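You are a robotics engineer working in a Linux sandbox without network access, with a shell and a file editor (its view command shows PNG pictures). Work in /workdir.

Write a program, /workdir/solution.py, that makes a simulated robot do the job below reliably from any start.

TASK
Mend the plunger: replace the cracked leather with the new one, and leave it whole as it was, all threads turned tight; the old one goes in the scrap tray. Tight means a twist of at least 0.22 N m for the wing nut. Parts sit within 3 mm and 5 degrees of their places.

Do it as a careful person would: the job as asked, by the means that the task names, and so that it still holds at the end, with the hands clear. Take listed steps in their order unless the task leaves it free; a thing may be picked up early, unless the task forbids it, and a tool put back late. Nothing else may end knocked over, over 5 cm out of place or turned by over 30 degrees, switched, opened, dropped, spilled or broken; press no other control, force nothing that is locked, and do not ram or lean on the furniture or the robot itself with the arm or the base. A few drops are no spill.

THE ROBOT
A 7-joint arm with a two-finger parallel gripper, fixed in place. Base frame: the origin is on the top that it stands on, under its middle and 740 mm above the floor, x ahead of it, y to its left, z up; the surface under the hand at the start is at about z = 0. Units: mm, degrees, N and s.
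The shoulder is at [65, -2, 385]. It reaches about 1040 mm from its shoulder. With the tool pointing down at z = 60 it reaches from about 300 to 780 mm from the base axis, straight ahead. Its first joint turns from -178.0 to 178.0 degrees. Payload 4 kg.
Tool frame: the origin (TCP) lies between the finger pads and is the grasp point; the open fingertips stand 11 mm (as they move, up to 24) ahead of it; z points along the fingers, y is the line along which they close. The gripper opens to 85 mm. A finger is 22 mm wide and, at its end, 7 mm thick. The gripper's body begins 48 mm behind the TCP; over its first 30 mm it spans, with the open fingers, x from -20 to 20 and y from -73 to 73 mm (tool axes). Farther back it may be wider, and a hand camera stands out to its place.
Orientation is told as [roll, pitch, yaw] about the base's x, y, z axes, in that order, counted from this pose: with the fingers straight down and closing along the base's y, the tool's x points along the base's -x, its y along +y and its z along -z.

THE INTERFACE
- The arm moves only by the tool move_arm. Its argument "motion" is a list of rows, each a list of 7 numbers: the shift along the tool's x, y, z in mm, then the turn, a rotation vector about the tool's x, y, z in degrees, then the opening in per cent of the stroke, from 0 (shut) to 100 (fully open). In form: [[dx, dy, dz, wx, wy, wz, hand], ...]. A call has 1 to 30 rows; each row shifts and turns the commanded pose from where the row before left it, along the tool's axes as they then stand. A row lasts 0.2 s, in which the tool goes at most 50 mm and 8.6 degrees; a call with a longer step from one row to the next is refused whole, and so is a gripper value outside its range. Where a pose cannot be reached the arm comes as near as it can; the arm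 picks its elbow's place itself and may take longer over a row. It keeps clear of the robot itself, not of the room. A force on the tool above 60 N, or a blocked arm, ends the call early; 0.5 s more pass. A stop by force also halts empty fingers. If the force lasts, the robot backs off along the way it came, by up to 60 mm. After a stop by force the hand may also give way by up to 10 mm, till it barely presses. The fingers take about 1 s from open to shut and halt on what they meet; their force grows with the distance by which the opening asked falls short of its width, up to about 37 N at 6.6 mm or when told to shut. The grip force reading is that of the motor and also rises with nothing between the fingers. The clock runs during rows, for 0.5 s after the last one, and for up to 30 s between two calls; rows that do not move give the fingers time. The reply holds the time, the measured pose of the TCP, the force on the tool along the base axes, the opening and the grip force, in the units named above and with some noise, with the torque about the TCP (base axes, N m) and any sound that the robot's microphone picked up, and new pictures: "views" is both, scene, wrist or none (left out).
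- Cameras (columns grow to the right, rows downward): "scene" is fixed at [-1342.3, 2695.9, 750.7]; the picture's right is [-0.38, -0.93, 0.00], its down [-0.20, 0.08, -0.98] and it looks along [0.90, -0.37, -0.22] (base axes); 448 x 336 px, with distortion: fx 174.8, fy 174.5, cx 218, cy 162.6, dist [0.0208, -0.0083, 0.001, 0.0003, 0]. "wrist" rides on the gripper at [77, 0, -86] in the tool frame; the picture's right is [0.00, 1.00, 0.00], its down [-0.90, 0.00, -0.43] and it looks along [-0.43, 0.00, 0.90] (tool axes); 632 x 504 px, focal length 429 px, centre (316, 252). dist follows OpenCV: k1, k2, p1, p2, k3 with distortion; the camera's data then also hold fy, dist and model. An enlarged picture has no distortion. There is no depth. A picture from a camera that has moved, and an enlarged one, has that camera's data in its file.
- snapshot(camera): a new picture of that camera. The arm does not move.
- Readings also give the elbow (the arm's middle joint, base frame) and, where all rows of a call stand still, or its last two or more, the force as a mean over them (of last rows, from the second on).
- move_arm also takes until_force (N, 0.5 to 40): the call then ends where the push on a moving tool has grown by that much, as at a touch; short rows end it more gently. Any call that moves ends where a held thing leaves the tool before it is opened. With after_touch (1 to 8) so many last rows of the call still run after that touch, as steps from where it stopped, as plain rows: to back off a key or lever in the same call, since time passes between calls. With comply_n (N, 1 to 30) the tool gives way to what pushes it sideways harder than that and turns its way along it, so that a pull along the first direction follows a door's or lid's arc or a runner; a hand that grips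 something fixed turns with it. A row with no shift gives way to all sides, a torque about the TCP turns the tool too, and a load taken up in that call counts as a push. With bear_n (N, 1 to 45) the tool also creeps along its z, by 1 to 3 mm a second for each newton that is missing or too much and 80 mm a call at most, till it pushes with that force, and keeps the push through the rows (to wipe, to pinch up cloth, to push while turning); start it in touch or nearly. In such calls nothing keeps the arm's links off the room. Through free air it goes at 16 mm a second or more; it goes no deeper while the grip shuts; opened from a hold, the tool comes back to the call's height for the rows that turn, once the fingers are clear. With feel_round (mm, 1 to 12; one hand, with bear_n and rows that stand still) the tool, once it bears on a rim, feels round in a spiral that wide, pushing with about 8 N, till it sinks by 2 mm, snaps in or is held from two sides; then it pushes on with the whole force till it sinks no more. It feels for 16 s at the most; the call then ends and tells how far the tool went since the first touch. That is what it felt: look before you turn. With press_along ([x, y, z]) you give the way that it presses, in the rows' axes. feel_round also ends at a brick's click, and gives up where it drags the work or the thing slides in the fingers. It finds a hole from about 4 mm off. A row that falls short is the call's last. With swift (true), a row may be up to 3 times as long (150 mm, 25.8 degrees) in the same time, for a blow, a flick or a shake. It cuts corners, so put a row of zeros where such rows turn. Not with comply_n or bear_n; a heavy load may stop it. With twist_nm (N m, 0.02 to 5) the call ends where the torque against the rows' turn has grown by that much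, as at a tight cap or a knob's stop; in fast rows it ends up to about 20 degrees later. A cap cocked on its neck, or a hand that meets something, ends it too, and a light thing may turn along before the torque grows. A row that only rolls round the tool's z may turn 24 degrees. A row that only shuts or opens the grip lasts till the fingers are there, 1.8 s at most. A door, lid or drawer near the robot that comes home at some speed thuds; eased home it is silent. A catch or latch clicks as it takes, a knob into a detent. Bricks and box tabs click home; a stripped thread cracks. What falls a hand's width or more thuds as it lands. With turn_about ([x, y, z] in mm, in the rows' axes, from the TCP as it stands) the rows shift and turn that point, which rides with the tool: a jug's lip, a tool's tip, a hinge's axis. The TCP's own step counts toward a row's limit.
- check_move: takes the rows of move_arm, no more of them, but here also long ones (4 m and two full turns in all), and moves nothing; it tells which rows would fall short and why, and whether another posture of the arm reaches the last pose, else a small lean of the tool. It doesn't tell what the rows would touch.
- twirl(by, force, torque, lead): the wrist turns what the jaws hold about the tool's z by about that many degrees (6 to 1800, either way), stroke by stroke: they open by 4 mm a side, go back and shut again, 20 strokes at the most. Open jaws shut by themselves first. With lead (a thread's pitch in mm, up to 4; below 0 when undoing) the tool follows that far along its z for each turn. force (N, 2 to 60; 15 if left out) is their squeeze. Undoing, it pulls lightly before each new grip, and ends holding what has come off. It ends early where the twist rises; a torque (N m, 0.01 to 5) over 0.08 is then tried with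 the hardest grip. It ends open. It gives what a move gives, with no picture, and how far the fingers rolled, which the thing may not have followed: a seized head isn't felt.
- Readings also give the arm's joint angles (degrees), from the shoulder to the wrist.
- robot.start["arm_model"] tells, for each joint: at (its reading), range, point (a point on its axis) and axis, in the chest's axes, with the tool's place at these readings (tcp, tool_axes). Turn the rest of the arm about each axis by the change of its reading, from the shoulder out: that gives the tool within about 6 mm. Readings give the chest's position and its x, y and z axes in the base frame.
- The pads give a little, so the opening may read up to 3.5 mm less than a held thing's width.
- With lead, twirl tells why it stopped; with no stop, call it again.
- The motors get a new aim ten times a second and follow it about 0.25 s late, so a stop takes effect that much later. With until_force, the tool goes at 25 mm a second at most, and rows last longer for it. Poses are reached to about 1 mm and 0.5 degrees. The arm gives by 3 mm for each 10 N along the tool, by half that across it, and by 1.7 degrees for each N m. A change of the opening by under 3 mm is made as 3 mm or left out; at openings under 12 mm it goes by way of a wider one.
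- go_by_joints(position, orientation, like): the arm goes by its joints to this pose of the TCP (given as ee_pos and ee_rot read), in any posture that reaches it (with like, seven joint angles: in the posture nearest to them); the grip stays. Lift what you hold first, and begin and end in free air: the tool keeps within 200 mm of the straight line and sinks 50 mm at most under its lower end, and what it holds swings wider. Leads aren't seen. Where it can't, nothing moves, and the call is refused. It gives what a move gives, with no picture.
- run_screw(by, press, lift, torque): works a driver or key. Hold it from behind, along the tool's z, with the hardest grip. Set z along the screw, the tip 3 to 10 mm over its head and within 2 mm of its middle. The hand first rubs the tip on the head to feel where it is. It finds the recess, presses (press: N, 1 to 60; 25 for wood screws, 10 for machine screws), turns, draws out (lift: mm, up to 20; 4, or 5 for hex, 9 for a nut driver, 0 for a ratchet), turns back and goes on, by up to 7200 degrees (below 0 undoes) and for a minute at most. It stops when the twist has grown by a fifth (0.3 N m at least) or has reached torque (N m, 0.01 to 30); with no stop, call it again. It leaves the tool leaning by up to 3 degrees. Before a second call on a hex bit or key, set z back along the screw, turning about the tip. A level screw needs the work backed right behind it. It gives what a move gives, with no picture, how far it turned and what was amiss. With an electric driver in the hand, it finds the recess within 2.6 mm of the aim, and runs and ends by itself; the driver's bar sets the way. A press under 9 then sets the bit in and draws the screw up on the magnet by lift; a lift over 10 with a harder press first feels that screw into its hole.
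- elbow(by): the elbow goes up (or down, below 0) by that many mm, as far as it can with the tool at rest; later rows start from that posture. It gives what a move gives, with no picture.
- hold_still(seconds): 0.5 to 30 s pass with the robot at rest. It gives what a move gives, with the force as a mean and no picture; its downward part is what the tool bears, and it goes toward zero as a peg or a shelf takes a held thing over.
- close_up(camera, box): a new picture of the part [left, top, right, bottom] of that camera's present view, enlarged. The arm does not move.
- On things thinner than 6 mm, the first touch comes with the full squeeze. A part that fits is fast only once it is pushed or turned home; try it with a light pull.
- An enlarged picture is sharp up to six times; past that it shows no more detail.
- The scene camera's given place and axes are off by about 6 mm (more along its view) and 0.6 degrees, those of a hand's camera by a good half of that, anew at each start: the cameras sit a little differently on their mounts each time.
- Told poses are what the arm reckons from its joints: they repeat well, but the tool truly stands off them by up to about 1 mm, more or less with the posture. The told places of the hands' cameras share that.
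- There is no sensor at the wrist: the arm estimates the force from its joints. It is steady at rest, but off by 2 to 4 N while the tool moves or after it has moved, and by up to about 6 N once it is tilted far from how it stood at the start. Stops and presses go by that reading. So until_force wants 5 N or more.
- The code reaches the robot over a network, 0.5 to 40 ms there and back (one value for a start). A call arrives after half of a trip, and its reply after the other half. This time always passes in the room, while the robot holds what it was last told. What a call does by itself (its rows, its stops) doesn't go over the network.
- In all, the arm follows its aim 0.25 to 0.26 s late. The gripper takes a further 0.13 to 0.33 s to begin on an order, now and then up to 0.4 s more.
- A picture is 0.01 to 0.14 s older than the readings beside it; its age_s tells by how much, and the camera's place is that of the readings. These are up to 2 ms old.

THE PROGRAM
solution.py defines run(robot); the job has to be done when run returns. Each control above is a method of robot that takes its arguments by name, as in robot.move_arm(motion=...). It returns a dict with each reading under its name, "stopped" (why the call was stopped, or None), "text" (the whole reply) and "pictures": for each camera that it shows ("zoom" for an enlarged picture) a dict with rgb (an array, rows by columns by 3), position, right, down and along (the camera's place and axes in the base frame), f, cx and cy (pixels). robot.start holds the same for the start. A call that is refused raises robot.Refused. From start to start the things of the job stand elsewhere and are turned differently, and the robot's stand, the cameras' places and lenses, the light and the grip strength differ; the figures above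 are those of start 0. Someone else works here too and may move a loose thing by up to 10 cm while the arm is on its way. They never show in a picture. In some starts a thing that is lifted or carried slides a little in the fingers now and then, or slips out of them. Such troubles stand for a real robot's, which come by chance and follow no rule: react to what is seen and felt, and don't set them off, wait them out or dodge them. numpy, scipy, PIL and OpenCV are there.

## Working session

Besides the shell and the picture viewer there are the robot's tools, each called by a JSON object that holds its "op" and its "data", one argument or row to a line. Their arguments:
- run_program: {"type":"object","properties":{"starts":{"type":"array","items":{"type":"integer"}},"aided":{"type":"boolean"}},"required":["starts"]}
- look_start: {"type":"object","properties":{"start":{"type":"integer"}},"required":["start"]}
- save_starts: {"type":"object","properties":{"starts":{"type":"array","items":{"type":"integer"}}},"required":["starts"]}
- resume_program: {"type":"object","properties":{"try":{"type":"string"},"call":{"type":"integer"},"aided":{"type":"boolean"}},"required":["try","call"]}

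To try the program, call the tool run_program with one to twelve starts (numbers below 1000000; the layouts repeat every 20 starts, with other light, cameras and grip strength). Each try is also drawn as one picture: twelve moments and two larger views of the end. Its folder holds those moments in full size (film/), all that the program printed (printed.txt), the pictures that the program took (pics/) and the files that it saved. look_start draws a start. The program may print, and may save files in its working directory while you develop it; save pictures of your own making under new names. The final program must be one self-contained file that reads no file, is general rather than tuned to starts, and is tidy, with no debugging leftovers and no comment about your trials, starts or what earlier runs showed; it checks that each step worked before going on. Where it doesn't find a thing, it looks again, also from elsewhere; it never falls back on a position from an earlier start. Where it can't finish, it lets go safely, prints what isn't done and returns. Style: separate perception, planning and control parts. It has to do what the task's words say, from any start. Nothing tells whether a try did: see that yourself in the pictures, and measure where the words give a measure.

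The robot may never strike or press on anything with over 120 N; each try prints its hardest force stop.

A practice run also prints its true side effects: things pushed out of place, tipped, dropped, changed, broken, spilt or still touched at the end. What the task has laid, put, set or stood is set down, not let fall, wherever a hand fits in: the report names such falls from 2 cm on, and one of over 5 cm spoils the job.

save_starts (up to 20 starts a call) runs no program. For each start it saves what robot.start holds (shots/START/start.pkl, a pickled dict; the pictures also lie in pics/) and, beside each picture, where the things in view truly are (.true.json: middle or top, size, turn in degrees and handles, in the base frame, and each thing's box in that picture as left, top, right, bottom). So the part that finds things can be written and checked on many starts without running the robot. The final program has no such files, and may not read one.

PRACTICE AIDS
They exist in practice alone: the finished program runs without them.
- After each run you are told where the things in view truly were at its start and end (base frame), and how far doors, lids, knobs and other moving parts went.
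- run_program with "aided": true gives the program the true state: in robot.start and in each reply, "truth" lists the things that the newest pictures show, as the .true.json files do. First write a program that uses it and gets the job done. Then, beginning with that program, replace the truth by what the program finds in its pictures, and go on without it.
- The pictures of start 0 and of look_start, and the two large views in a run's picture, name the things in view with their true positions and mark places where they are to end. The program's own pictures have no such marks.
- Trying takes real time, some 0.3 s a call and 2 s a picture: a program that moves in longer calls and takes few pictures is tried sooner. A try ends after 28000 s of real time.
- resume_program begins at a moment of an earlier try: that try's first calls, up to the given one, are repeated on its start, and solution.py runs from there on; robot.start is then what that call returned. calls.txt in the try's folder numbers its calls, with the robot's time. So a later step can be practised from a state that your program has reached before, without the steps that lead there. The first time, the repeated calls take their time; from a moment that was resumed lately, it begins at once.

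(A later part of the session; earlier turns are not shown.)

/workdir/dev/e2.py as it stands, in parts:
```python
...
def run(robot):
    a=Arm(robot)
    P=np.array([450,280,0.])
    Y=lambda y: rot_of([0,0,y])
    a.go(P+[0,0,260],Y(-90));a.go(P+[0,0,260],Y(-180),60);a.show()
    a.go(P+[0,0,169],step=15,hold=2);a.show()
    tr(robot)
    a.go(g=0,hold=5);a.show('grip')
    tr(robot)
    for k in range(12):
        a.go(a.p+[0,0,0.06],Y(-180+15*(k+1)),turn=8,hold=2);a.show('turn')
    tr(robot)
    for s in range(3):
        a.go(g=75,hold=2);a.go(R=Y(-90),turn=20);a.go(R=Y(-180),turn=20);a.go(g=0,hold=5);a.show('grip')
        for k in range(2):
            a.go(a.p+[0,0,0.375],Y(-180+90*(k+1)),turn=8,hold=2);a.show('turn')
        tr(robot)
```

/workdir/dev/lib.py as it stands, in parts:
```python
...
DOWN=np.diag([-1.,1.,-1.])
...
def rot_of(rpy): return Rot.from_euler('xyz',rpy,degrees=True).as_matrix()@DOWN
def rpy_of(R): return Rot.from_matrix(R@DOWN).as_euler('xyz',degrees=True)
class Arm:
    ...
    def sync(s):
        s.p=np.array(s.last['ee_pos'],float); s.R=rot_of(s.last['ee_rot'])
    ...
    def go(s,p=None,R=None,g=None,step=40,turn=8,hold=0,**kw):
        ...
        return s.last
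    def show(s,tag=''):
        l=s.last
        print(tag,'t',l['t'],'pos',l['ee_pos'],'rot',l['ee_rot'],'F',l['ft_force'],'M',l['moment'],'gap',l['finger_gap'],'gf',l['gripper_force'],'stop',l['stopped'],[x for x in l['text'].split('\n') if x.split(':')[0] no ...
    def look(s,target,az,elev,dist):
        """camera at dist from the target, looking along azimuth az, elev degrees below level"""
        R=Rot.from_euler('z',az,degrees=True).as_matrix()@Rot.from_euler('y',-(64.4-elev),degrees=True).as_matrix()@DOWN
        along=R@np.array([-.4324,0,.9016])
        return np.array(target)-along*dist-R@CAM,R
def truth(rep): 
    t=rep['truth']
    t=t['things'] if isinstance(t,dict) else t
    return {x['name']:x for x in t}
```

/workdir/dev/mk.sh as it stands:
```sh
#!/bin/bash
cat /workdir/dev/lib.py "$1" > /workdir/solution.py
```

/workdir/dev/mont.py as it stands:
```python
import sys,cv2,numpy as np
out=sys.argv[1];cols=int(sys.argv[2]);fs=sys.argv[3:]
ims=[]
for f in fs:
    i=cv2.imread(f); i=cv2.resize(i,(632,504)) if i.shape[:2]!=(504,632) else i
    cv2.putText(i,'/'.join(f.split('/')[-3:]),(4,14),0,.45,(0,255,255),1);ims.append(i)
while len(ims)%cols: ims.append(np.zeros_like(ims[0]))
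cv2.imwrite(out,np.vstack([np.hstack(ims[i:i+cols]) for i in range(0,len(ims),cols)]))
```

View /workdir/dev/m.png

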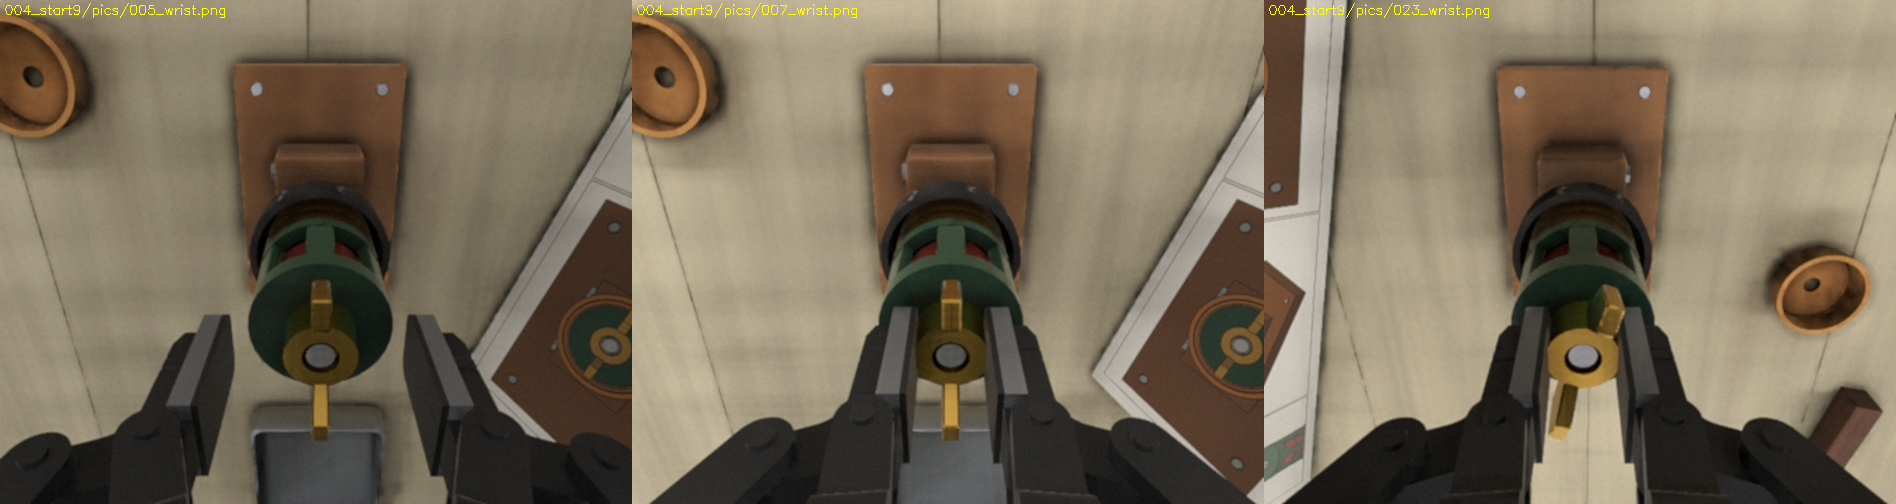

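```bash
cd /workdir; python3 - <<'EOF'
s=open('dev/lib.py').read()
i=s.index("    def show(");j=s.index("    def look(")
s=s[:i]+'''    def show(s,tag=''):
        l=s.last
        ex=[x for x in l['text'].split('\\n') if x.split(':')[0] not in ('t','ee_pos','ee_rot','ft_force','moment','finger_gap','gripper_force','elbow','chest position','chest axes','pictures','truth','joint angles','mean force') and not x.startswith('joints allow')]
        print(tag,l['t'],l['ee_pos'],l['ee_rot'],'F',l.get('mean force',l['ft_force']),'M',l['moment'],'gap',l['finger_gap'],round(l['gripper_force']),'J',[round(x) for x in l['joint angles']],l['stopped'] or '',ex or '')
'''+s[j:]
s+='''
Y=lambda y: rot_of([0,0,y])
def tr(robot,names=('wing nut',)):
    r=robot.snapshot(camera='wrist'); t=truth(r)
    print('   truth',[(n,t[n]['centre'],t[n]['yaw'],t[n]['tilt']) for n in names if n in t]); return t
def roll(a,deg,dz=0,step=20,g=None,hold=0,**kw):
    n=int(np.ceil(abs(deg)/step)); g=a.g if g is None else g
    rows=[[0,0,-dz/n,0,0,-deg/n,g]]*n+[[0,0,0,0,0,0,g]]*hold
    a.last=a.r.move_arm(motion=rows,**kw); a.g=g
    if a.last['stopped'] or kw.get('bear_n'): a.sync()
    else: a.p=a.p+[0,0,dz]; a.R=Rot.from_euler('z',deg,degrees=True).as_matrix()@a.R
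'''
open('dev/lib.py','w').write(s)
EOF
cat > dev/e3.py <<'EOF'
def run(robot):
    a=Arm(robot)
    P=np.array([450,280,0.])
    a.go(P+[0,0,260],Y(-90));a.go(P+[0,0,260],Y(-180),70);a.show()
    z=169
    a.go(P+[0,0,z],step=15,hold=2);a.show()
    a.go(g=0,hold=1);a.show('grip')
    roll(a,135,.5,step=8);a.show('first')
    t=tr(robot); z+=.5
    y0=(t['wing nut']['yaw']+235+90)%180-90-235
    print(y0)
    for s in range(22):
        a.go(g=70);roll(a,-((rpy_of(a.R)[2]-y0)%360));a.go(P+[0,0,z],Y(y0));a.go(g=0,hold=2);a.show('grip')
        roll(a,180,.75,step=15,hold=2);a.show('turn');z+=.75
        if s>=8:
            f0=a.last['ft_force'][2]
            a.go(P+[0,0,z+2.5],Y(y0+180),step=1,hold=2);a.show('   pull')
            if s%2==0: tr(robot)
            if a.last['ft_force'][2]-f0>-4: 
                a.go(P+[0,0,z+5],step=1,hold=2);a.show('   pull2')
                tr(robot)
                if a.last['ft_force'][2]-f0>-4: break
            a.go(P+[0,0,z],step=2)
EOF
dev/mk.sh dev/e3.py
```

```text
(no output)
```

{"op": "run_program", "data": {
  "starts": [9],
  "aided": true
}}

```text
start 9: the program ran to its end; ended at 157 s after 79 calls; force stops 0; side effects: plunger nut is still touched; picture: runs/005_start9/film.png
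truly, at the start (base frame, mm): new leather middle [513.0, 434.0, 10.0], turned -55.0 degrees; brass ring middle [450.0, 280.0, 93.0], turned 180.0 degrees; valve cage middle [450.0, 280.0, 125.0], turned 180.0 degrees; wing nut middle [450.0, 280.0, 155.0], turned 180.0 degrees; cracked leather middle [450.0, 280.0, 85.0], turned 180.0 degrees; leaflet middle [480.0, 19.0, 133.0], turned 162.0 degrees
truly, at the end (base frame, mm): new leather middle [513.0, 434.0, 10.0], turned -55.0 degrees; brass ring middle [450.0, 280.0, 93.0], turned -180.0 degrees; valve cage middle [450.0, 280.0, 125.0], turned -180.0 degrees; wing nut middle [450.0, 280.0, 170.0], turned -77.0 degrees; cracked leather middle [450.0, 280.0, 85.0], turned -180.0 degrees; leaflet middle [480.0, 19.0, 133.0], turned 162.0 degrees; scrap tray middle [210.0, 280.0, 13.0], turned 180.0 degrees
3] [0.2, -0.1, 113.0] F [-0.51, 0.55, -0.15] M [-0.21, 0.21, 0.01] gap 20.9 42 J [70, 51, 59, 99, -50, 61, -60]  
turn 100.5 [450.0, 279.8, 178.0] [0.1, -0.2, -66.9] F [-2.61, -1.28, -2.3] M [0.18, 0.01, -0.17] gap 20.9 42 J [24, 40, -19, 97, 17, 45, 63]  
grip 107.7 [449.8, 280.8, 178.7] [0.2, 0.0, 113.1] F [0.48, -1.13, -0.8] M [-0.01, 0.36, -0.1] gap 20.9 42 J [71, 52, 61, 99, -51, 62, -60]  
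turn 111.3 [450.4, 279.6, 179.3] [0.0, -0.1, -66.8] F [-2.95, -2.55, -0.74] M [0.0, -0.1, 0.02] gap 20.9 41 J [24, 40, -18, 97, 16, 45, 64]  
   pull 112.8 [450.5, 279.6, 179.3] [0.0, -0.1, -66.8] F [-1.42, -3.0, -4.65] M [0.0, -0.12, 0.06] gap 20.9 42 J [24, 40, -18, 97, 16, 46, 64]  
   truth [('wing nut', [450.0, 280.0, 162.0], 110.0, 0)]
   pull2 114.4 [450.5, 279.7, 179.4] [-0.1, -0.1, -66.9] F [0.13, -2.7, -9.72] M [-0.02, -0.13, 0.07] gap 20.9 42 J [24, 40, -18, 97, 16, 46, 64]  
   truth [('wing nut', [450.0, 280.0, 162.0], 110.0, 0)]
grip 123.6 [449.8, 280.7, 179.4] [0.2, 0.0, 113.0] F [0.56, 0.57, 0.1] M [-0.09, 0.26, 0.03] gap 20.9 42 J [73, 54, 66, 99, -54, 65, -57]  
turn 126.9 [450.2, 279.5, 180.2] [0.2, -0.1, -66.5] F [-2.71, -0.74, 0.42] M [-0.24, 0.08, -0.14] gap 20.9 42 J [24, 40, -19, 97, 17, 46, 63]  
   pull 128.4 [450.2, 279.6, 180.2] [0.1, -0.2, -66.9] F [-1.45, -0.86, -4.54] M [-0.22, 0.03, -0.08] gap 20.9 42 J [24, 40, -18, 97, 17, 46, 63]  
grip 137.2 [450.0, 280.7, 181.0] [0.2, 0.1, 113.1] F [0.09, 1.45, -0.12] M [-0.01, 0.2, 0.05] gap 20.9 42 J [71, 52, 62, 99, -51, 63, -59]  
turn 140.6 [450.3, 280.0, 181.6] [0.0, -0.1, -66.5] F [-3.13, -0.73, 0.27] M [-0.01, 0.16, -0.06] gap 20.9 42 J [23, 40, -20, 97, 18, 46, 62]  
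   pull 142.1 [450.3, 280.0, 181.6] [0.0, -0.1, -66.7] F [-1.69, -0.3, -7.31] M [0.02, 0.13, 0.03] gap 20.9 42 J [23, 40, -20, 97, 18, 46, 62]  
   truth [('wing nut', [450.0, 280.0, 164.0], 107.0, 0)]
grip 151.1 [449.8, 280.7, 181.8] [-0.2, -0.2, 113.2] F [0.34, -0.23, 0.7] M [0.0, 0.29, -0.15] gap 20.9 42 J [73, 54, 65, 99, -54, 65, -57]  
turn 154.5 [450.2, 280.6, 182.9] [0.0, -0.1, -67.0] F [0.2, -0.25, -0.7] M [0.23, 0.37, 0.05] gap 20.9 42 J [23, 40, -19, 97, 17, 46, 63]  
   pull 156.0 [450.1, 280.5, 185.3] [0.0, -0.1, -67.1] F [-1.17, -0.17, -1.76] M [0.21, 0.16, 0.04] gap 20.9 42 J [23, 40, -19, 97, 17, 46, 63]  
   pull2 157.5 [449.8, 280.1, 188.4] [0.0, -0.1, -67.1] F [-0.67, 0.41, -0.63] M [0.12, -0.02, -0.04] gap 20.9 42 J [23, 39, -19, 96, 17, 47, 63]  
   truth [('wing nut', [450.0, 280.0, 170.0], -77.0, 0)]
```

```bash
cd /workdir; cat runs/005_start9/printed.txt; tail -2 runs/005_start9/calls.txt
```

```text
 5.8 [450.3, 280.6, 259.6] [-0.2, -0.1, 179.8] F [-0.1, -0.8, 0.7] M [0.11, 0.29, 0.1] gap 59.3 0 J [50, 32, 22, 93, -14, 58, -23]  
 8.1 [450.6, 280.1, 169.1] [-0.1, -0.1, 180.0] F [0.29, -0.41, -0.65] M [0.03, 0.36, 0.08] gap 59.3 0 J [48, 40, 20, 98, -18, 44, -19]  
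grip 10.1 [450.6, 280.0, 169.3] [-0.1, 0.0, 179.9] F [0.33, -0.64, -0.28] M [0.11, 0.38, 0.03] gap 20.9 42 J [48, 40, 20, 98, -18, 44, -19]  
first 14.0 [450.0, 280.4, 169.7] [-0.1, 0.1, -45.0] F [-0.6, -1.5, 3.1] M [0.07, 0.26, -0.12] gap 20.9 42 J [24, 41, -18, 97, 16, 44, 85]  
   truth [('wing nut', [450.0, 280.0, 155.0], -67.0, 0)]
-247.0
grip 21.7 [449.9, 280.4, 169.0] [-0.1, -0.2, 113.1] F [0.23, -0.04, 1.24] M [-0.02, 0.28, -0.1] gap 20.9 42 J [73, 56, 67, 100, -58, 66, -55]  
turn 25.1 [450.2, 280.0, 169.7] [0.0, -0.3, -66.7] F [-1.65, -2.0, -0.62] M [0.05, 0.33, -0.04] gap 20.9 42 J [25, 41, -16, 97, 16, 44, 64]  
grip 32.7 [450.0, 280.1, 170.3] [0.0, 0.0, 113.0] F [-0.74, 0.12, 0.49] M [0.01, 0.06, -0.07] gap 20.9 41 J [70, 51, 58, 99, -50, 59, -60]  
turn 36.1 [450.1, 279.9, 171.1] [0.2, 0.1, -67.0] F [-0.77, 0.78, 1.73] M [-0.13, 0.0, -0.06] gap 20.9 42 J [25, 41, -17, 98, 16, 44, 64]  
grip 43.4 [450.2, 280.5, 171.4] [0.2, 0.0, 113.2] F [-1.21, 0.11, 1.05] M [0.06, 0.02, 0.01] gap 20.9 42 J [72, 55, 65, 99, -56, 65, -56]  
turn 46.8 [450.3, 279.6, 171.8] [0.1, -0.1, -66.5] F [-1.94, -1.62, -0.62] M [-0.35, 0.22, -0.2] gap 20.9 42 J [26, 40, -16, 97, 15, 44, 65]  
grip 53.9 [449.9, 280.7, 172.3] [-0.1, 0.0, 113.1] F [-1.44, 0.7, 1.26] M [-0.29, 0.04, -0.09] gap 20.9 42 J [70, 52, 59, 99, -51, 60, -60]  
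turn 57.2 [450.3, 279.7, 173.1] [0.0, 0.0, -66.4] F [-3.95, -2.31, -0.94] M [0.08, -0.27, -0.15] gap 20.9 42 J [24, 41, -19, 97, 18, 45, 63]  
grip 64.6 [449.7, 280.9, 174.2] [-0.2, -0.1, 113.1] F [0.43, -0.78, 0.03] M [-0.02, 0.19, 0.0] gap 20.9 42 J [70, 51, 59, 99, -50, 60, -60]  
turn 68.0 [450.2, 279.6, 174.8] [0.1, 0.0, -66.7] F [-2.5, -3.94, -0.72] M [-0.07, 0.07, -0.03] gap 20.9 42 J [23, 41, -19, 97, 18, 45, 63]  
grip 76.0 [450.1, 280.2, 175.7] [-0.1, -0.2, 113.1] F [-0.75, 0.4, 1.08] M [-0.2, 0.15, 0.08] gap 20.9 41 J [72, 53, 63, 99, -53, 63, -58]  
turn 79.4 [450.4, 280.0, 176.2] [0.0, 0.0, -67.0] F [-0.25, -0.81, -0.66] M [-0.08, 0.07, -0.09] gap 20.9 42 J [24, 40, -18, 97, 17, 45, 63]  
grip 86.4 [450.0, 280.7, 176.2] [-0.2, -0.1, 113.2] F [-0.38, -0.31, 0.93] M [-0.25, 0.19, 0.03] gap 20.9 43 J [72, 54, 64, 99, -54, 64, -57]  
turn 89.8 [450.4, 279.6, 176.9] [0.1, -0.3, -66.8] F [-1.44, -2.8, -1.57] M [-0.12, 0.3, -0.16] gap 20.9 42 J [25, 40, -17, 97, 16, 45, 64]  
grip 97.1 [450.2, 280.4, 177.3] [0.2, -0.1, 113.0] F [-0.51, 0.55, -0.15] M [-0.21, 0.21, 0.01] gap 20.9 42 J [70, 51, 59, 99, -50, 61, -60]  
turn 100.5 [450.0, 279.8, 178.0] [0.1, -0.2, -66.9] F [-2.61, -1.28, -2.3] M [0.18, 0.01, -0.17] gap 20.9 42 J [24, 40, -19, 97, 17, 45, 63]  
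grip 107.7 [449.8, 280.8, 178.7] [0.2, 0.0, 113.1] F [0.48, -1.13, -0.8] M [-0.01, 0.36, -0.1] gap 20.9 42 J [71, 52, 61, 99, -51, 62, -60]  
turn 111.3 [450.4, 279.6, 179.3] [0.0, -0.1, -66.8] F [-2.95, -2.55, -0.74] M [0.0, -0.1, 0.02] gap 20.9 41 J [24, 40, -18, 97, 16, 45, 64]  
   pull 112.8 [450.5, 279.6, 179.3] [0.0, -0.1, -66.8] F [-1.42, -3.0, -4.65] M [0.0, -0.12, 0.06] gap 20.9 42 J [24, 40, -18, 97, 16, 46, 64]  
   truth [('wing nut', [450.0, 280.0, 162.0], 110.0, 0)]
   pull2 114.4 [450.5, 279.7, 179.4] [-0.1, -0.1, -66.9] F [0.13, -2.7, -9.72] M [-0.02, -0.13, 0.07] gap 20.9 42 J [24, 40, -18, 97, 16, 46, 64]  
   truth [('wing nut', [450.0, 280.0, 162.0], 110.0, 0)]
grip 123.6 [449.8, 280.7, 179.4] [0.2, 0.0, 113.0] F [0.56, 0.57, 0.1] M [-0.09, 0.26, 0.03] gap 20.9 42 J [73, 54, 66, 99, -54, 65, -57]  
turn 126.9 [450.2, 279.5, 180.2] [0.2, -0.1, -66.5] F [-2.71, -0.74, 0.42] M [-0.24, 0.08, -0.14] gap 20.9 42 J [24, 40, -19, 97, 17, 46, 63]  
   pull 128.4 [450.2, 279.6, 180.2] [0.1, -0.2, -66.9] F [-1.45, -0.86, -4.54] M [-0.22, 0.03, -0.08] gap 20.9 42 J [24, 40, -18, 97, 17, 46, 63]  
grip 137.2 [450.0, 280.7, 181.0] [0.2, 0.1, 113.1] F [0.09, 1.45, -0.12] M [-0.01, 0.2, 0.05] gap 20.9 42 J [71, 52, 62, 99, -51, 63, -59]  
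turn 140.6 [450.3, 280.0, 181.6] [0.0, -0.1, -66.5] F [-3.13, -0.73, 0.27] M [-0.01, 0.16, -0.06] gap 20.9 42 J [23, 40, -20, 97, 18, 46, 62]  
   pull 142.1 [450.3, 280.0, 181.6] [0.0, -0.1, -66.7] F [-1.69, -0.3, -7.31] M [0.02, 0.13, 0.03] gap 20.9 42 J [23, 40, -20, 97, 18, 46, 62]  
   truth [('wing nut', [450.0, 280.0, 164.0], 107.0, 0)]
grip 151.1 [449.8, 280.7, 181.8] [-0.2, -0.2, 113.2] F [0.34, -0.23, 0.7] M [0.0, 0.29, -0.15] gap 20.9 42 J [73, 54, 65, 99, -54, 65, -57]  
turn 154.5 [450.2, 280.6, 182.9] [0.0, -0.1, -67.0] F [0.2, -0.25, -0.7] M [0.23, 0.37, 0.05] gap 20.9 42 J [23, 40, -19, 97, 17, 46, 63]  
   pull 156.0 [450.1, 280.5, 185.3] [0.0, -0.1, -67.1] F [-1.17, -0.17, -1.76] M [0.21, 0.16, 0.04] gap 20.9 42 J [23, 40, -19, 97, 17, 46, 63]  
   pull2 157.5 [449.8, 280.1, 188.4] [0.0, -0.1, -67.1] F [-0.67, 0.41, -0.63] M [0.12, -0.02, -0.04] gap 20.9 42 J [23, 39, -19, 96, 17, 47, 63]  
   truth [('wing nut', [450.0, 280.0, 170.0], -77.0, 0)]
78 157.5 s move_arm
79 157.5 s snapshot
```

```bash
cd /workdir; cat > dev/e4.py <<'EOF'
def fine(a,p,R,n=3):
    for i in range(n):
        a.sync(); a.go(p,R,hold=2)
        e=np.array(a.last['ee_pos'])-p
        print('     err',e.round(2),Rot.from_matrix(rot_of(a.last['ee_rot'])@R.T).as_rotvec(degrees=True).round(2))
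def side(a,robot,P,z=120):
    a.sync();a.go([a.p[0],a.p[1],260])
    p,R=a.look(P+[0,0,z],-150,35,220)
    a.go(p,R,hold=1);a.show('side')
    robot.close_up(camera='wrist',box=[158,126,474,378])
    a.go(P+[0,0,260],Y(-150))
def run(robot):
    a=Arm(robot); a.g=0
    P=np.array([450,280,0.])
    A=('wing nut','valve cage','brass ring','cracked leather')
    a.go(a.p+[0,0,30],step=10); tr(robot)
    a.go([350,420,220],Y(-150)); a.go([350,420,55]);a.show()
    a.go([350,420,20],until_force=6,step=4);a.show('down'); tr(robot)
    a.go(a.p+[0,0,1]); a.go(g=60,hold=1);a.go(a.p+[0,0,60],step=20);tr(robot);a.go(g=100)
    side(a,robot,P,130)
    fine(a,P+[0,0,138],Y(-150))
    a.go(g=0,hold=2);a.show('cage');tr(robot,A)
    for k in range(4): a.go(a.p+[0,0,3],hold=2);a.show(' up')
    a.go(P+[0,0,215],step=10,hold=2);a.show();tr(robot,A)
    a.go([400,450,215]);a.go([400,450,50]);a.go([400,450,20],until_force=6,step=4);a.show('down'); tr(robot,A)
    a.go(a.p+[0,0,1]); a.go(g=100,hold=1);a.go(a.p+[0,0,60],step=20);tr(robot,A)
    side(a,robot,P)
    fine(a,P+[0,0,118],Y(-150))
    a.go(g=0,hold=2);a.show('ring');tr(robot,A)
    for k in range(4): a.go(a.p+[0,0,3],hold=2);a.show(' up')
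    a.go(P+[0,0,215],step=10,hold=2);a.show();tr(robot,A)
    a.go([300,480,215]);a.go([300,480,55]);a.go([300,480,20],until_force=6,step=4);a.show('down'); tr(robot,A)
    a.go(a.p+[0,0,1]); a.go(g=100,hold=1);a.go(a.p+[0,0,60],step=20);tr(robot,A)
    side(a,robot,P)
EOF
dev/mk.sh dev/e4.py
```

```text
(no output)
```

{"op": "resume_program", "data": {
  "try": "runs/005_start9",
  "call": 79,
  "aided": true
}}

```text
start 9: the program ran to its end; ended at 228 s after 61 calls; force stops 0; side effects: none; picture: runs/006_start9/film.png
truly, at the start (base frame, mm): new leather middle [513.0, 434.0, 10.0], turned -55.0 degrees; brass ring middle [450.0, 280.0, 93.0], turned 180.0 degrees; valve cage middle [450.0, 280.0, 125.0], turned 180.0 degrees; wing nut middle [450.0, 280.0, 155.0], turned 180.0 degrees; cracked leather middle [450.0, 280.0, 85.0], turned 180.0 degrees; leaflet middle [480.0, 19.0, 133.0], turned 162.0 degrees
truly, at the end (base frame, mm): new leather middle [513.0, 434.0, 10.0], turned -55.0 degrees; brass ring middle [300.0, 480.0, 14.0], turned 180.0 degrees; valve cage middle [401.0, 449.0, 18.0], turned -180.0 degrees; wing nut middle [350.0, 420.0, 12.0], turned -161.0 degrees; cracked leather middle [450.0, 280.0, 85.0], turned 180.0 degrees; scrap tin top [210.0, 280.0, 4.0], turned 180.0 degrees; leaflet middle [480.0, 19.0, 133.0], turned 162.0 degrees; scrap tray middle [210.0, 280.0, 13.0], turned 180.0 degrees
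, 280.0, 85.0], -180.0, 0)]
side 199.5 [512.1, 315.6, 208.5] [-0.2, -29.7, -150.0] F [0.6, 2.0, -1.0] M [-0.28, 0.31, 0.03] gap 85.2 0 J [34, 70, 1, 30, -3, 110, -4]  
     err [ 1.   0.4 -1. ] [-0.15  0.26 -0.1 ]
     err [-0.5 -0.1  0. ] [ 0.27 -0.07 -0.1 ]
     err [-0.6 -0.1 -0.1] [ 0.27 -0.07 -0.1 ]
ring 207.2 [450.6, 280.1, 118.8] [0.1, 0.1, -150.1] F [-0.54, 0.09, 0.07] M [-0.13, 0.04, -0.2] gap 44.9 41 J [36, 45, 0, 100, 0, 36, -5]  
   truth [('wing nut', [350.0, 420.0, 12.0], -161.0, 0), ('brass ring', [450.0, 280.0, 93.0], 180.0, 0), ('cracked leather', [450.0, 280.0, 85.0], 180.0, 0)]
 up 208.3 [450.0, 279.8, 120.5] [0.1, 0.1, -150.1] F [-0.39, 0.5, -2.53] M [-0.21, 0.07, -0.22] gap 44.9 41 J [36, 44, 0, 100, 0, 36, -5]  
 up 209.4 [450.0, 279.9, 124.2] [0.1, 0.1, -150.1] F [-0.22, 0.36, -3.42] M [-0.08, 0.07, -0.14] gap 44.9 41 J [36, 44, 0, 100, 0, 36, -5]  
 up 210.6 [449.9, 279.8, 127.0] [0.1, 0.1, -150.1] F [1.41, 0.12, -3.42] M [-0.04, 0.32, -0.15] gap 44.9 41 J [36, 44, 0, 100, 0, 37, -5]  
 up 211.7 [449.8, 279.7, 130.3] [0.1, 0.1, -150.1] F [0.59, -0.4, -3.44] M [0.07, 0.18, -0.05] gap 44.9 42 J [36, 43, 0, 99, 0, 37, -5]  
 214.4 [449.4, 280.3, 215.0] [0.1, 0.1, -150.1] F [0.09, 0.41, -1.47] M [-0.14, 0.08, -0.18] gap 44.9 41 J [36, 35, 0, 96, 0, 49, -6]  
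   truth [('wing nut', [350.0, 420.0, 12.0], -161.0, 0), ('valve cage', [401.0, 449.0, 18.0], -180.0, 0), ('brass ring', [449.0, 280.0, 190.0], 180.0, 0), ('cracked leather', [450.0, 280.0, 85.0], 180.0, 0)]
down 219.5 [300.2, 481.0, 39.6] [0.1, 0.1, -150.1] F [-1.0, 0.9, -3.0] M [-0.1, -0.17, -0.19] gap 44.9 42 J [64, 58, 1, 87, -1, 35, -32] stopped in row 6: the force on the tool changed by as much as was asked; the commanded pose now lies on the row's line, as far along as the tool got ["stopped in row 6: the force on the tool changed by as much as was asked; the commanded pose now lies on the row's line, as far along as the tool got"]
   truth [('wing nut', [350.0, 420.0, 12.0], -161.0, 0), ('valve cage', [401.0, 449.0, 18.0], -180.0, 0), ('brass ring', [300.0, 480.0, 14.0], 180.0, 0), ('cracked leather', [450.0, 280.0, 85.0], 180.0, 0)]
   truth [('wing nut', [350.0, 420.0, 12.0], -161.0, 0), ('valve cage', [401.0, 449.0, 18.0], -180.0, 0), ('brass ring', [300.0, 480.0, 14.0], 180.0, 0), ('cracked leather', [450.0, 280.0, 85.0], 180.0, 0)]
side 226.7 [511.6, 314.7, 208.2] [-0.2, -29.4, -149.9] F [0.6, 1.3, -1.2] M [-0.26, 0.22, 0.02] gap 85.2 0 J [34, 69, 0, 32, -2, 109, -4]
```

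```bash
cd /workdir; d=$(ls -d runs/*|tail -1); echo $d; cat $d/printed.txt; tail -1 $d/calls.txt; ls $d/pics/*.png
```

```text
runs/006_start9
   truth [('wing nut', [450.0, 280.0, 200.0], -77.0, 0)]
 163.0 [349.6, 420.6, 55.0] [-0.2, 0.1, -149.7] F [0.7, -0.1, -0.8] M [0.04, 0.26, 0.07] gap 20.9 42 J [56, 54, 2, 94, -3, 32, -22]  
down 165.2 [349.7, 420.5, 30.0] [-0.2, 0.1, -149.7] F [0.2, 1.0, -0.1] M [-0.19, 0.2, -0.08] gap 20.9 42 J [56, 57, 2, 93, -3, 30, -22] stopped in row 8: the force on the tool changed by as much as was asked; the commanded pose now lies on the row's line, as far along as the tool got ["stopped in row 8: the force on the tool changed by as much as was asked; the commanded pose now lies on the row's line, as far along as the tool got"]
   truth [('wing nut', [350.0, 420.0, 12.0], -160.0, 0)]
   truth [('wing nut', [350.0, 420.0, 12.0], -161.0, 0)]
side 173.4 [511.6, 315.0, 219.0] [0.1, -29.6, -150.4] F [-0.7, 0.9, -0.1] M [-0.3, 0.16, -0.06] gap 85.2 0 J [34, 69, 2, 30, -4, 111, -4]  
     err [-0.7  0.1 -0.7] [-0.01  0.22  0.1 ]
     err [0.8 0.7 0.5] [0.04 0.14 0.1 ]
     err [ 0.2 -0.1 -0.6] [-0.3  -0.29  0.1 ]
cage 181.2 [450.4, 279.8, 138.4] [0.3, 0.3, -149.9] F [-0.16, -0.08, 0.72] M [-0.13, 0.28, 0.03] gap 44.4 41 J [37, 42, 3, 99, -2, 38, -4]  
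   truth [('wing nut', [350.0, 420.0, 12.0], -161.0, 0), ('valve cage', [450.0, 280.0, 125.0], 180.0, 0), ('brass ring', [450.0, 280.0, 93.0], -180.0, 0), ('cracked leather', [450.0, 280.0, 85.0], -180.0, 0)]
 up 182.4 [449.7, 279.4, 140.5] [0.4, 0.3, -149.9] F [1.38, -0.21, -1.05] M [-0.13, 0.3, 0.03] gap 44.4 41 J [38, 42, 3, 99, -2, 38, -4]  
 up 183.5 [450.1, 279.7, 144.0] [0.4, 0.3, -149.9] F [0.96, -0.18, -2.83] M [-0.06, 0.32, 0.06] gap 44.4 41 J [38, 42, 3, 99, -2, 39, -4]  
 up 184.6 [449.8, 279.5, 146.8] [0.4, 0.3, -149.9] F [0.69, -0.46, -2.37] M [0.09, 0.22, -0.02] gap 44.4 41 J [38, 42, 3, 99, -2, 39, -4]  
 up 185.7 [450.0, 279.5, 149.1] [0.4, 0.3, -149.9] F [0.5, -0.4, -2.44] M [0.03, 0.22, -0.03] gap 44.4 41 J [38, 41, 3, 99, -2, 39, -4]  
 188.0 [449.6, 279.8, 214.7] [0.3, 0.3, -149.9] F [0.64, 1.0, -1.77] M [-0.11, 0.26, -0.33] gap 44.4 41 J [38, 35, 3, 96, -2, 49, -4]  
   truth [('wing nut', [350.0, 420.0, 12.0], -161.0, 0), ('valve cage', [450.0, 279.0, 201.0], 180.0, 0), ('brass ring', [450.0, 280.0, 93.0], -180.0, 0), ('cracked leather', [450.0, 280.0, 85.0], -180.0, 0)]
down 192.9 [400.6, 449.5, 31.5] [0.3, 0.3, -149.9] F [1.3, 0.0, 1.4] M [-0.15, 0.17, -0.14] gap 44.4 41 J [54, 61, 2, 81, -2, 38, -21] stopped in row 6: the force on the tool changed by as much as was asked; the commanded pose now lies on the row's line, as far along as the tool got ["stopped in row 6: the force on the tool changed by as much as was asked; the commanded pose now lies on the row's line, as far along as the tool got"]
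   truth [('wing nut', [350.0, 420.0, 12.0], -161.0, 0), ('valve cage', [401.0, 449.0, 18.0], -180.0, 0), ('brass ring', [450.0, 280.0, 93.0], -180.0, 0), ('cracked leather', [450.0, 280.0, 85.0], -180.0, 0)]
   truth [('wing nut', [350.0, 420.0, 12.0], -161.0, 0), ('valve cage', [401.0, 449.0, 18.0], -180.0, 0), ('brass ring', [450.0, 280.0, 93.0], -180.0, 0), ('cracked leather', [450.0, 280.0, 85.0], -180.0, 0)]
side 199.5 [512.1, 315.6, 208.5] [-0.2, -29.7, -150.0] F [0.6, 2.0, -1.0] M [-0.28, 0.31, 0.03] gap 85.2 0 J [34, 70, 1, 30, -3, 110, -4]  
     err [ 1.   0.4 -1. ] [-0.15  0.26 -0.1 ]
     err [-0.5 -0.1  0. ] [ 0.27 -0.07 -0.1 ]
     err [-0.6 -0.1 -0.1] [ 0.27 -0.07 -0.1 ]
ring 207.2 [450.6, 280.1, 118.8] [0.1, 0.1, -150.1] F [-0.54, 0.09, 0.07] M [-0.13, 0.04, -0.2] gap 44.9 41 J [36, 45, 0, 100, 0, 36, -5]  
   truth [('wing nut', [350.0, 420.0, 12.0], -161.0, 0), ('brass ring', [450.0, 280.0, 93.0], 180.0, 0), ('cracked leather', [450.0, 280.0, 85.0], 180.0, 0)]
 up 208.3 [450.0, 279.8, 120.5] [0.1, 0.1, -150.1] F [-0.39, 0.5, -2.53] M [-0.21, 0.07, -0.22] gap 44.9 41 J [36, 44, 0, 100, 0, 36, -5]  
 up 209.4 [450.0, 279.9, 124.2] [0.1, 0.1, -150.1] F [-0.22, 0.36, -3.42] M [-0.08, 0.07, -0.14] gap 44.9 41 J [36, 44, 0, 100, 0, 36, -5]  
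 up 210.6 [449.9, 279.8, 127.0] [0.1, 0.1, -150.1] F [1.41, 0.12, -3.42] M [-0.04, 0.32, -0.15] gap 44.9 41 J [36, 44, 0, 100, 0, 37, -5]  
 up 211.7 [449.8, 279.7, 130.3] [0.1, 0.1, -150.1] F [0.59, -0.4, -3.44] M [0.07, 0.18, -0.05] gap 44.9 42 J [36, 43, 0, 99, 0, 37, -5]  
 214.4 [449.4, 280.3, 215.0] [0.1, 0.1, -150.1] F [0.09, 0.41, -1.47] M [-0.14, 0.08, -0.18] gap 44.9 41 J [36, 35, 0, 96, 0, 49, -6]  
   truth [('wing nut', [350.0, 420.0, 12.0], -161.0, 0), ('valve cage', [401.0, 449.0, 18.0], -180.0, 0), ('brass ring', [449.0, 280.0, 190.0], 180.0, 0), ('cracked leather', [450.0, 280.0, 85.0], 180.0, 0)]
down 219.5 [300.2, 481.0, 39.6] [0.1, 0.1, -150.1] F [-1.0, 0.9, -3.0] M [-0.1, -0.17, -0.19] gap 44.9 42 J [64, 58, 1, 87, -1, 35, -32] stopped in row 6: the force on the tool changed by as much as was asked; the commanded pose now lies on the row's line, as far along as the tool got ["stopped in row 6: the force on the tool changed by as much as was asked; the commanded pose now lies on the row's line, as far along as the tool got"]
   truth [('wing nut', [350.0, 420.0, 12.0], -161.0, 0), ('valve cage', [401.0, 449.0, 18.0], -180.0, 0), ('brass ring', [300.0, 480.0, 14.0], 180.0, 0), ('cracked leather', [450.0, 280.0, 85.0], 180.0, 0)]
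   truth [('wing nut', [350.0, 420.0, 12.0], -161.0, 0), ('valve cage', [401.0, 449.0, 18.0], -180.0, 0), ('brass ring', [300.0, 480.0, 14.0], 180.0, 0), ('cracked leather', [450.0, 280.0, 85.0], 180.0, 0)]
side 226.7 [511.6, 314.7, 208.2] [-0.2, -29.4, -149.9] F [0.6, 1.3, -1.2] M [-0.26, 0.22, 0.02] gap 85.2 0 J [34, 69, 0, 32, -2, 109, -4]  
140 228.3 s move_arm
runs/006_start9/pics/104_wrist.png
runs/006_start9/pics/106_wrist.png
runs/006_start9/pics/111_wrist.png
runs/006_start9/pics/115_wrist.png
runs/006_start9/pics/120_zoom.png
runs/006_start9/pics/127_wrist.png
runs/006_start9/pics/133_wrist.png
runs/006_start9/pics/138_wrist.png
runs/006_start9/pics/142_wrist.png
runs/006_start9/pics/145_zoom.png
runs/006_start9/pics/152_wrist.png
runs/006_start9/pics/159_wrist.png
runs/006_start9/pics/163_wrist.png
runs/006_start9/pics/167_wrist.png
runs/006_start9/pics/171_zoom.png
```

```bash
cd /workdir; d=runs/006_start9/pics; python3 dev/mont.py dev/m.png 3 $d/106_wrist.png $d/115_wrist.png $d/120_zoom.png $d/133_wrist.png $d/142_wrist.png $d/145_zoom.png $d/159_wrist.png $d/167_wrist.png $d/171_zoom.png
```

```text
(no output)
```

View /workdir/dev/m.png

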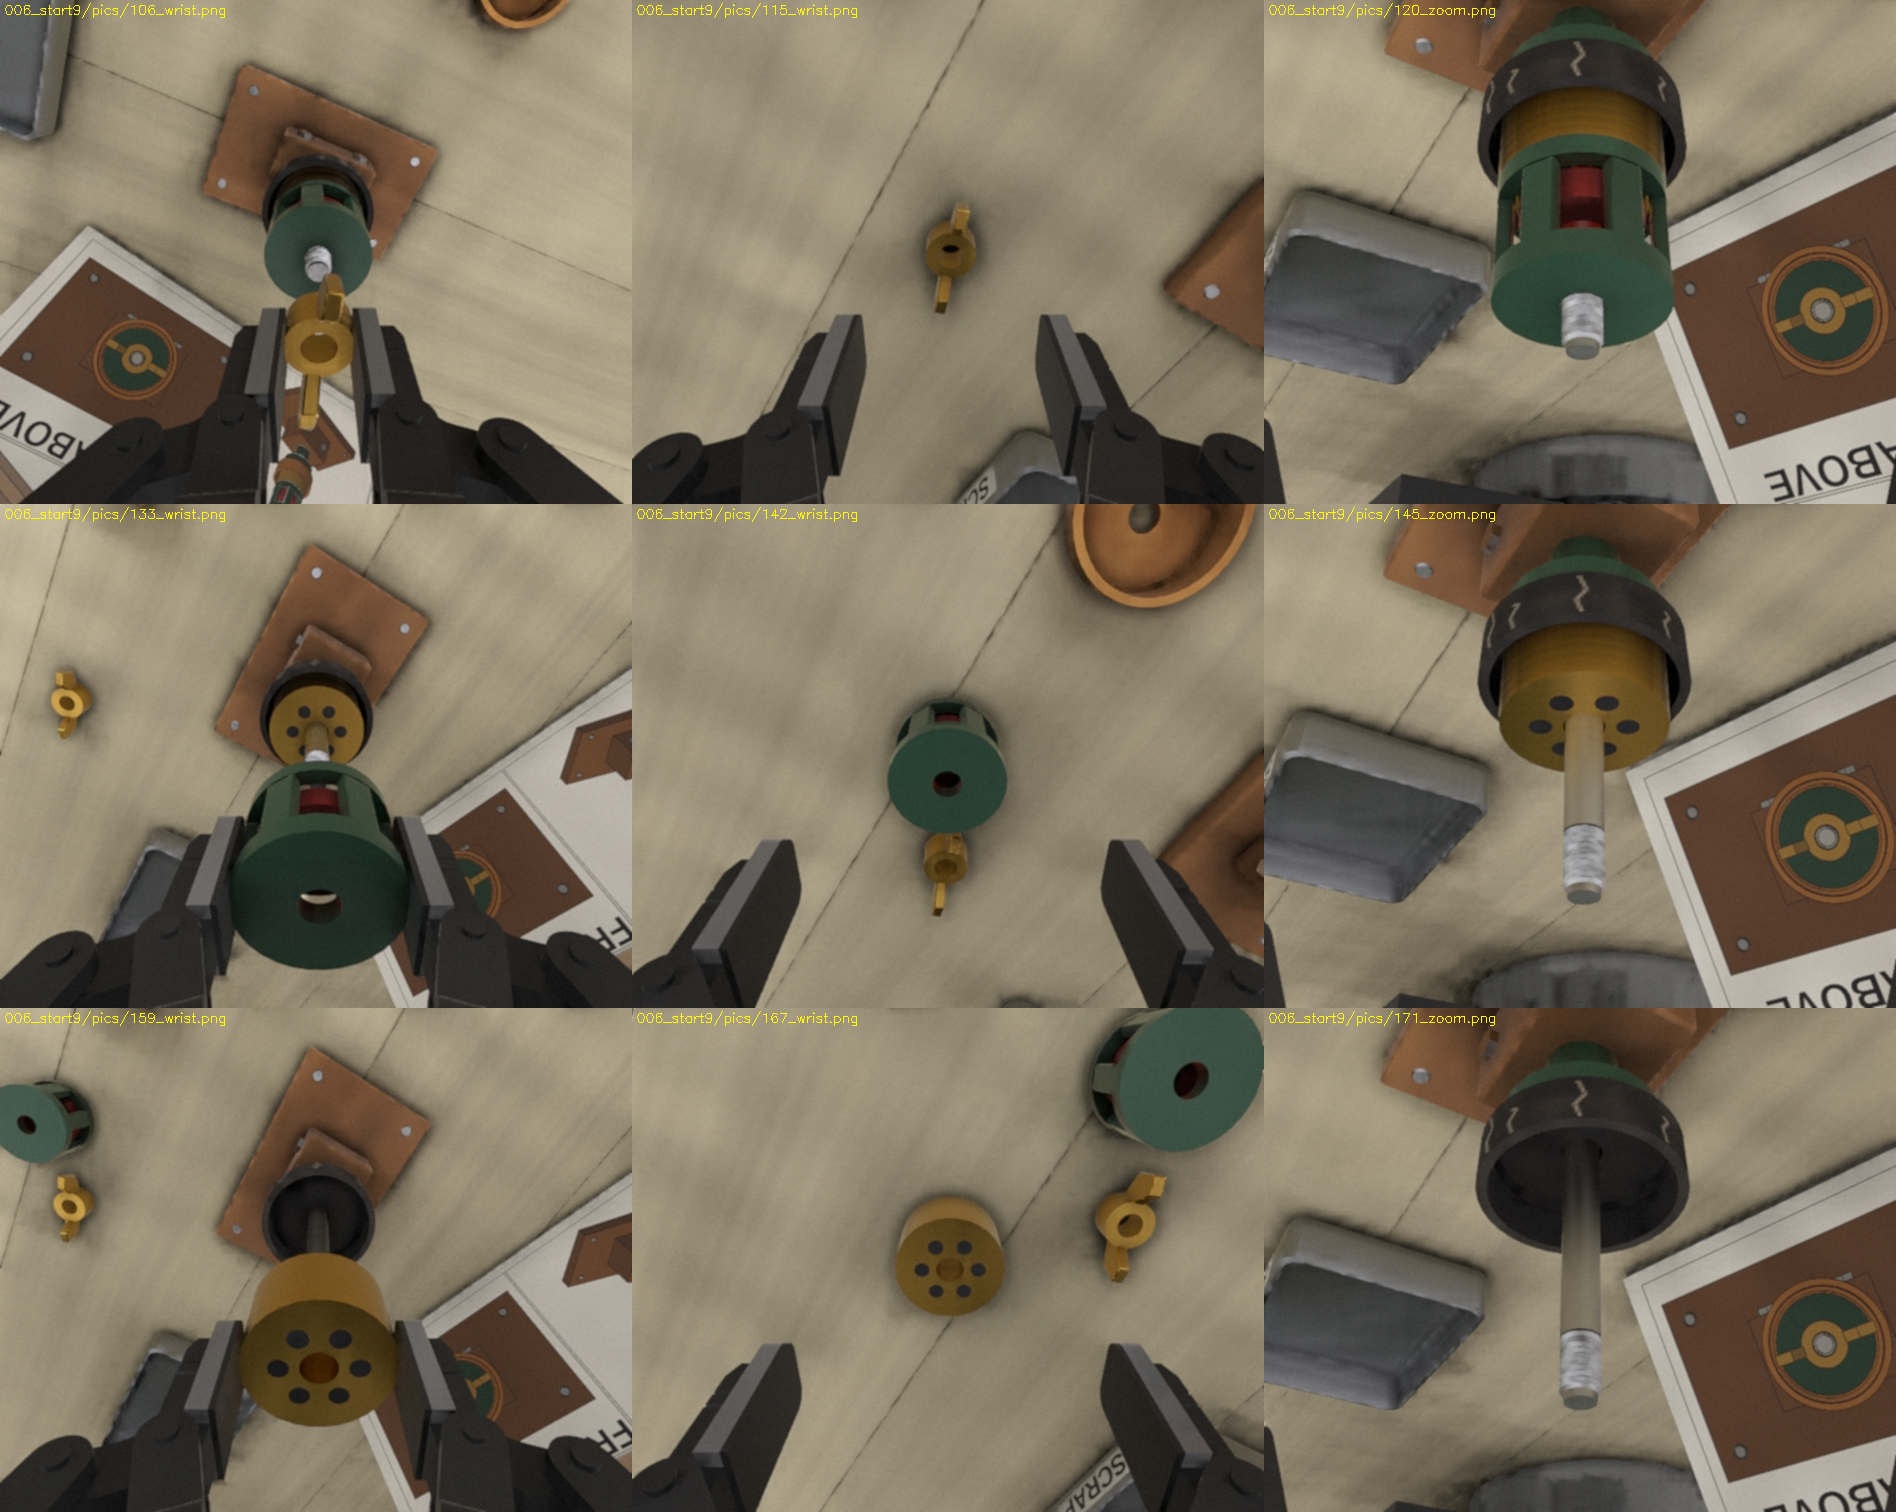

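```bash
cd /workdir; python3 - <<'EOF'
s=open('dev/lib.py').read()
s=s.replace("l['stopped'] or '',ex or '')","(l['stopped'] or '')[:40],[x[:200] for x in ex if x!=l['stopped']] or '')")
s+='''
def fine(a,p,R,n=2):
    p=np.array(p,float)
    for i in range(n):
        a.sync(); a.go(p,R,hold=1)
        e=np.array(a.last['ee_pos'])-p
    print('     err',e.round(2),Rot.from_matrix(rot_of(a.last['ee_rot'])@R.T).as_rotvec(degrees=True).round(2))
def T(y,t): return Rot.from_euler('z',y,degrees=True).as_matrix()@Rot.from_euler('y',t,degrees=True).as_matrix()@DOWN
A=('wing nut','valve cage','brass ring','cracked leather','new leather')
'''
open('dev/lib.py','w').write(s)
EOF
cat > dev/e5.py <<'EOF'
def run(robot):
    a=Arm(robot); a.g=100
    P=np.array([450,280,0.]); L=('cracked leather',);N=('new leather',)
    R=T(-150,38); o=-3*np.array([np.cos(np.radians(30)),.5,0])
    a.go(P+o+[0,0,220],R);a.show();tr(robot,L)
    a.go(P+o+[0,0,130]);fine(a,P+o+[0,0,98],R);a.show();tr(robot,L)
    a.go(g=0,hold=2);a.show('leather');tr(robot,L)
    for k in range(5): a.go(a.p+[0,0,3],hold=2);a.show(' up')
    a.go(P+o+[0,0,200],step=8,hold=2);a.show();tr(robot,L)
    robot.close_up(camera='wrist',box=[158,230,474,482])
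    a.go([330,300,200],T(-135,20));a.go([210,280,200],T(-135,20));a.show();tr(robot,L)
    a.go([210,280,60],T(-135,38));a.show();tr(robot,L)
    a.go([210,280,20],until_force=6,step=4);a.show('down');tr(robot,L)
    a.go(a.p+[0,0,1]); a.go(g=85,hold=1);a.go(a.p+[0,0,60],step=20);tr(robot,L);a.go(a.p+[0,0,120],g=100)
    Q=np.array([513,434,0.])
    a.go(Q+o+[0,0,220],R);a.go(Q+o+[0,0,70]);tr(robot,N);fine(a,Q+o+[0,0,25],R);a.show();tr(robot,N)
    a.go(g=0,hold=2);a.show('new');tr(robot,N)
    a.go(Q+o+[0,0,200],hold=2);a.show();tr(robot,N)
    fine(a,P+o+[0,0,190],R);a.show();tr(robot,N)
    robot.close_up(camera='wrist',box=[158,230,474,482])
    a.go(P+o+[0,0,95],until_force=6,step=5);a.show('down');tr(robot,N)
EOF
dev/mk.sh dev/e5.py; cat > dev/last.sh <<'EOF'
#!/bin/bash
cd /workdir; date; d=$(ls -d runs/*|tail -1); echo $d; cat $d/printed.txt; tail -1 $d/calls.txt; ls $d/pics/ | grep png | tr '\n' ' '
EOF
chmod +x dev/last.sh
```

```text
(no output)
```

{"op": "resume_program", "data": {
  "try": "runs/006_start9",
  "call": 140,
  "aided": true
}}

```text
start 9: the program ran to its end; ended at 272 s after 44 calls; force stops 0; side effects: plunger cup is still touched; plunger cup old was dropped, not set down; picture: runs/007_start9/film.png
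truly, at the start (base frame, mm): new leather middle [513.0, 434.0, 10.0], turned -55.0 degrees; brass ring middle [450.0, 280.0, 93.0], turned 180.0 degrees; valve cage middle [450.0, 280.0, 125.0], turned 180.0 degrees; wing nut middle [450.0, 280.0, 155.0], turned 180.0 degrees; cracked leather middle [450.0, 280.0, 85.0], turned 180.0 degrees; leaflet middle [480.0, 19.0, 133.0], turned 162.0 degrees
truly, at the end (base frame, mm): new leather middle [451.0, 280.0, 149.0], turned -54.0 degrees; valve cage middle [401.0, 449.0, 18.0], turned -180.0 degrees; wing nut middle [350.0, 420.0, 12.0], turned -161.0 degrees; leaflet middle [480.0, 19.0, 133.0], turned 162.0 degrees; press block middle [650.0, 480.0, 11.0], turned 168.0 degrees
, 278.7, 112.9] [-0.1, 37.7, -150.4] F [-0.54, 0.29, 1.32] M [-0.12, 0.26, -0.01] gap 51.1 39 J [48, 47, 12, 137, 1, -40, -14]  
 244.2 [448.4, 278.5, 200.2] [-0.1, 37.7, -150.3] F [-0.14, -1.41, 1.59] M [-0.05, 0.25, -0.04] gap 51.1 39 J [50, 30, 14, 136, 2, -22, -12]  
   truth [('cracked leather', [452.0, 280.0, 186.0], 179.0, 0)]
 249.8 [210.1, 280.5, 201.8] [0.0, 20.0, -135.0] F [0.6, -0.8, 0.8] M [0.23, 0.19, 0.01] gap 51.1 39 J [36, 22, -42, 144, 87, 24, -112]  
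   truth [('cracked leather', [210.0, 280.0, 187.0], -167.0, 18)]
 251.0 [210.4, 280.6, 192.3] [-0.2, 20.8, -135.3] F [-0.1, -0.7, -0.2] M [0.08, 0.0, -0.13] gap 51.1 38 J [30, 28, -52, 145, 96, 32, -121]  ['out of reach, approached as far as the arm can: row 1 (row 1: joint 4 at its end (1 is at the shoulder); short by 27.0 mm and 3.0 degrees)']
   truth [('cracked leather', [210.0, 280.0, 178.0], -167.0, 17)]
down 252.5 [209.8, 280.4, 185.3] [0.2, 20.5, -134.9] F [-0.7, -0.2, 0.6] M [0.01, -0.11, -0.21] gap 51.1 39 J [19, 56, -86, 145, 92, 70, -121]  ['out of reach, approached as far as the arm can: row 3 (row 3: joint 4 at its end (1 is at the shoulder); short by 5.0 mm and 0.0 degrees)']
   truth [('cracked leather', [209.0, 280.0, 171.0], -167.0, 17)]
   truth [('cracked leather', [207.0, 279.0, 14.0], -172.0, 0)]
   truth [('new leather', [513.0, 434.0, 10.0], -55.0, 0)]
     err [ 0.2  0.2 -0.3] [-0.19  0.01 -0.12]
 263.1 [510.6, 432.7, 24.7] [0.2, 37.9, -150.0] F [0.5, -1.1, 1.0] M [0.1, 0.32, 0.24] gap 85.2 0 J [16, 83, -56, 103, 135, 61, -111]  
   truth [('new leather', [513.0, 434.0, 10.0], -55.0, 0)]
new 265.7 [510.5, 433.3, 25.5] [0.0, 37.9, -149.7] F [0.52, -0.47, 1.12] M [0.08, 0.22, 0.02] gap 51.1 37 J [16, 82, -56, 103, 135, 61, -111]  
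   truth [('new leather', [514.0, 435.0, 10.0], -54.0, 0)]
 267.6 [510.0, 433.1, 199.7] [0.1, 37.9, -149.7] F [0.62, -1.73, 2.19] M [0.19, 0.26, 0.14] gap 51.1 37 J [12, 62, -66, 105, 110, 59, -97]  
   truth [('new leather', [513.0, 434.0, 184.0], -54.0, 0)]
     err [-0.3  0.2  0.2] [0.25 0.03 0.08]
 270.3 [447.1, 278.7, 190.2] [-0.3, 38.1, -150.1] F [0.1, -0.9, 1.8] M [0.05, 0.21, 0.02] gap 51.1 37 J [-5, 58, -69, 135, 122, 62, -114]  
   truth [('new leather', [450.0, 280.0, 174.0], -55.0, 0)]
down 272.4 [447.3, 279.0, 164.2] [-0.3, 38.1, -150.1] F [-1.1, -0.4, 1.1] M [-0.01, -0.05, -0.01] gap 51.1 37 J [-4, 62, -66, 135, 128, 65, -117] stopped in row 8: the force on the tool  
   truth [('new leather', [451.0, 280.0, 149.0], -54.0, 0)]
```

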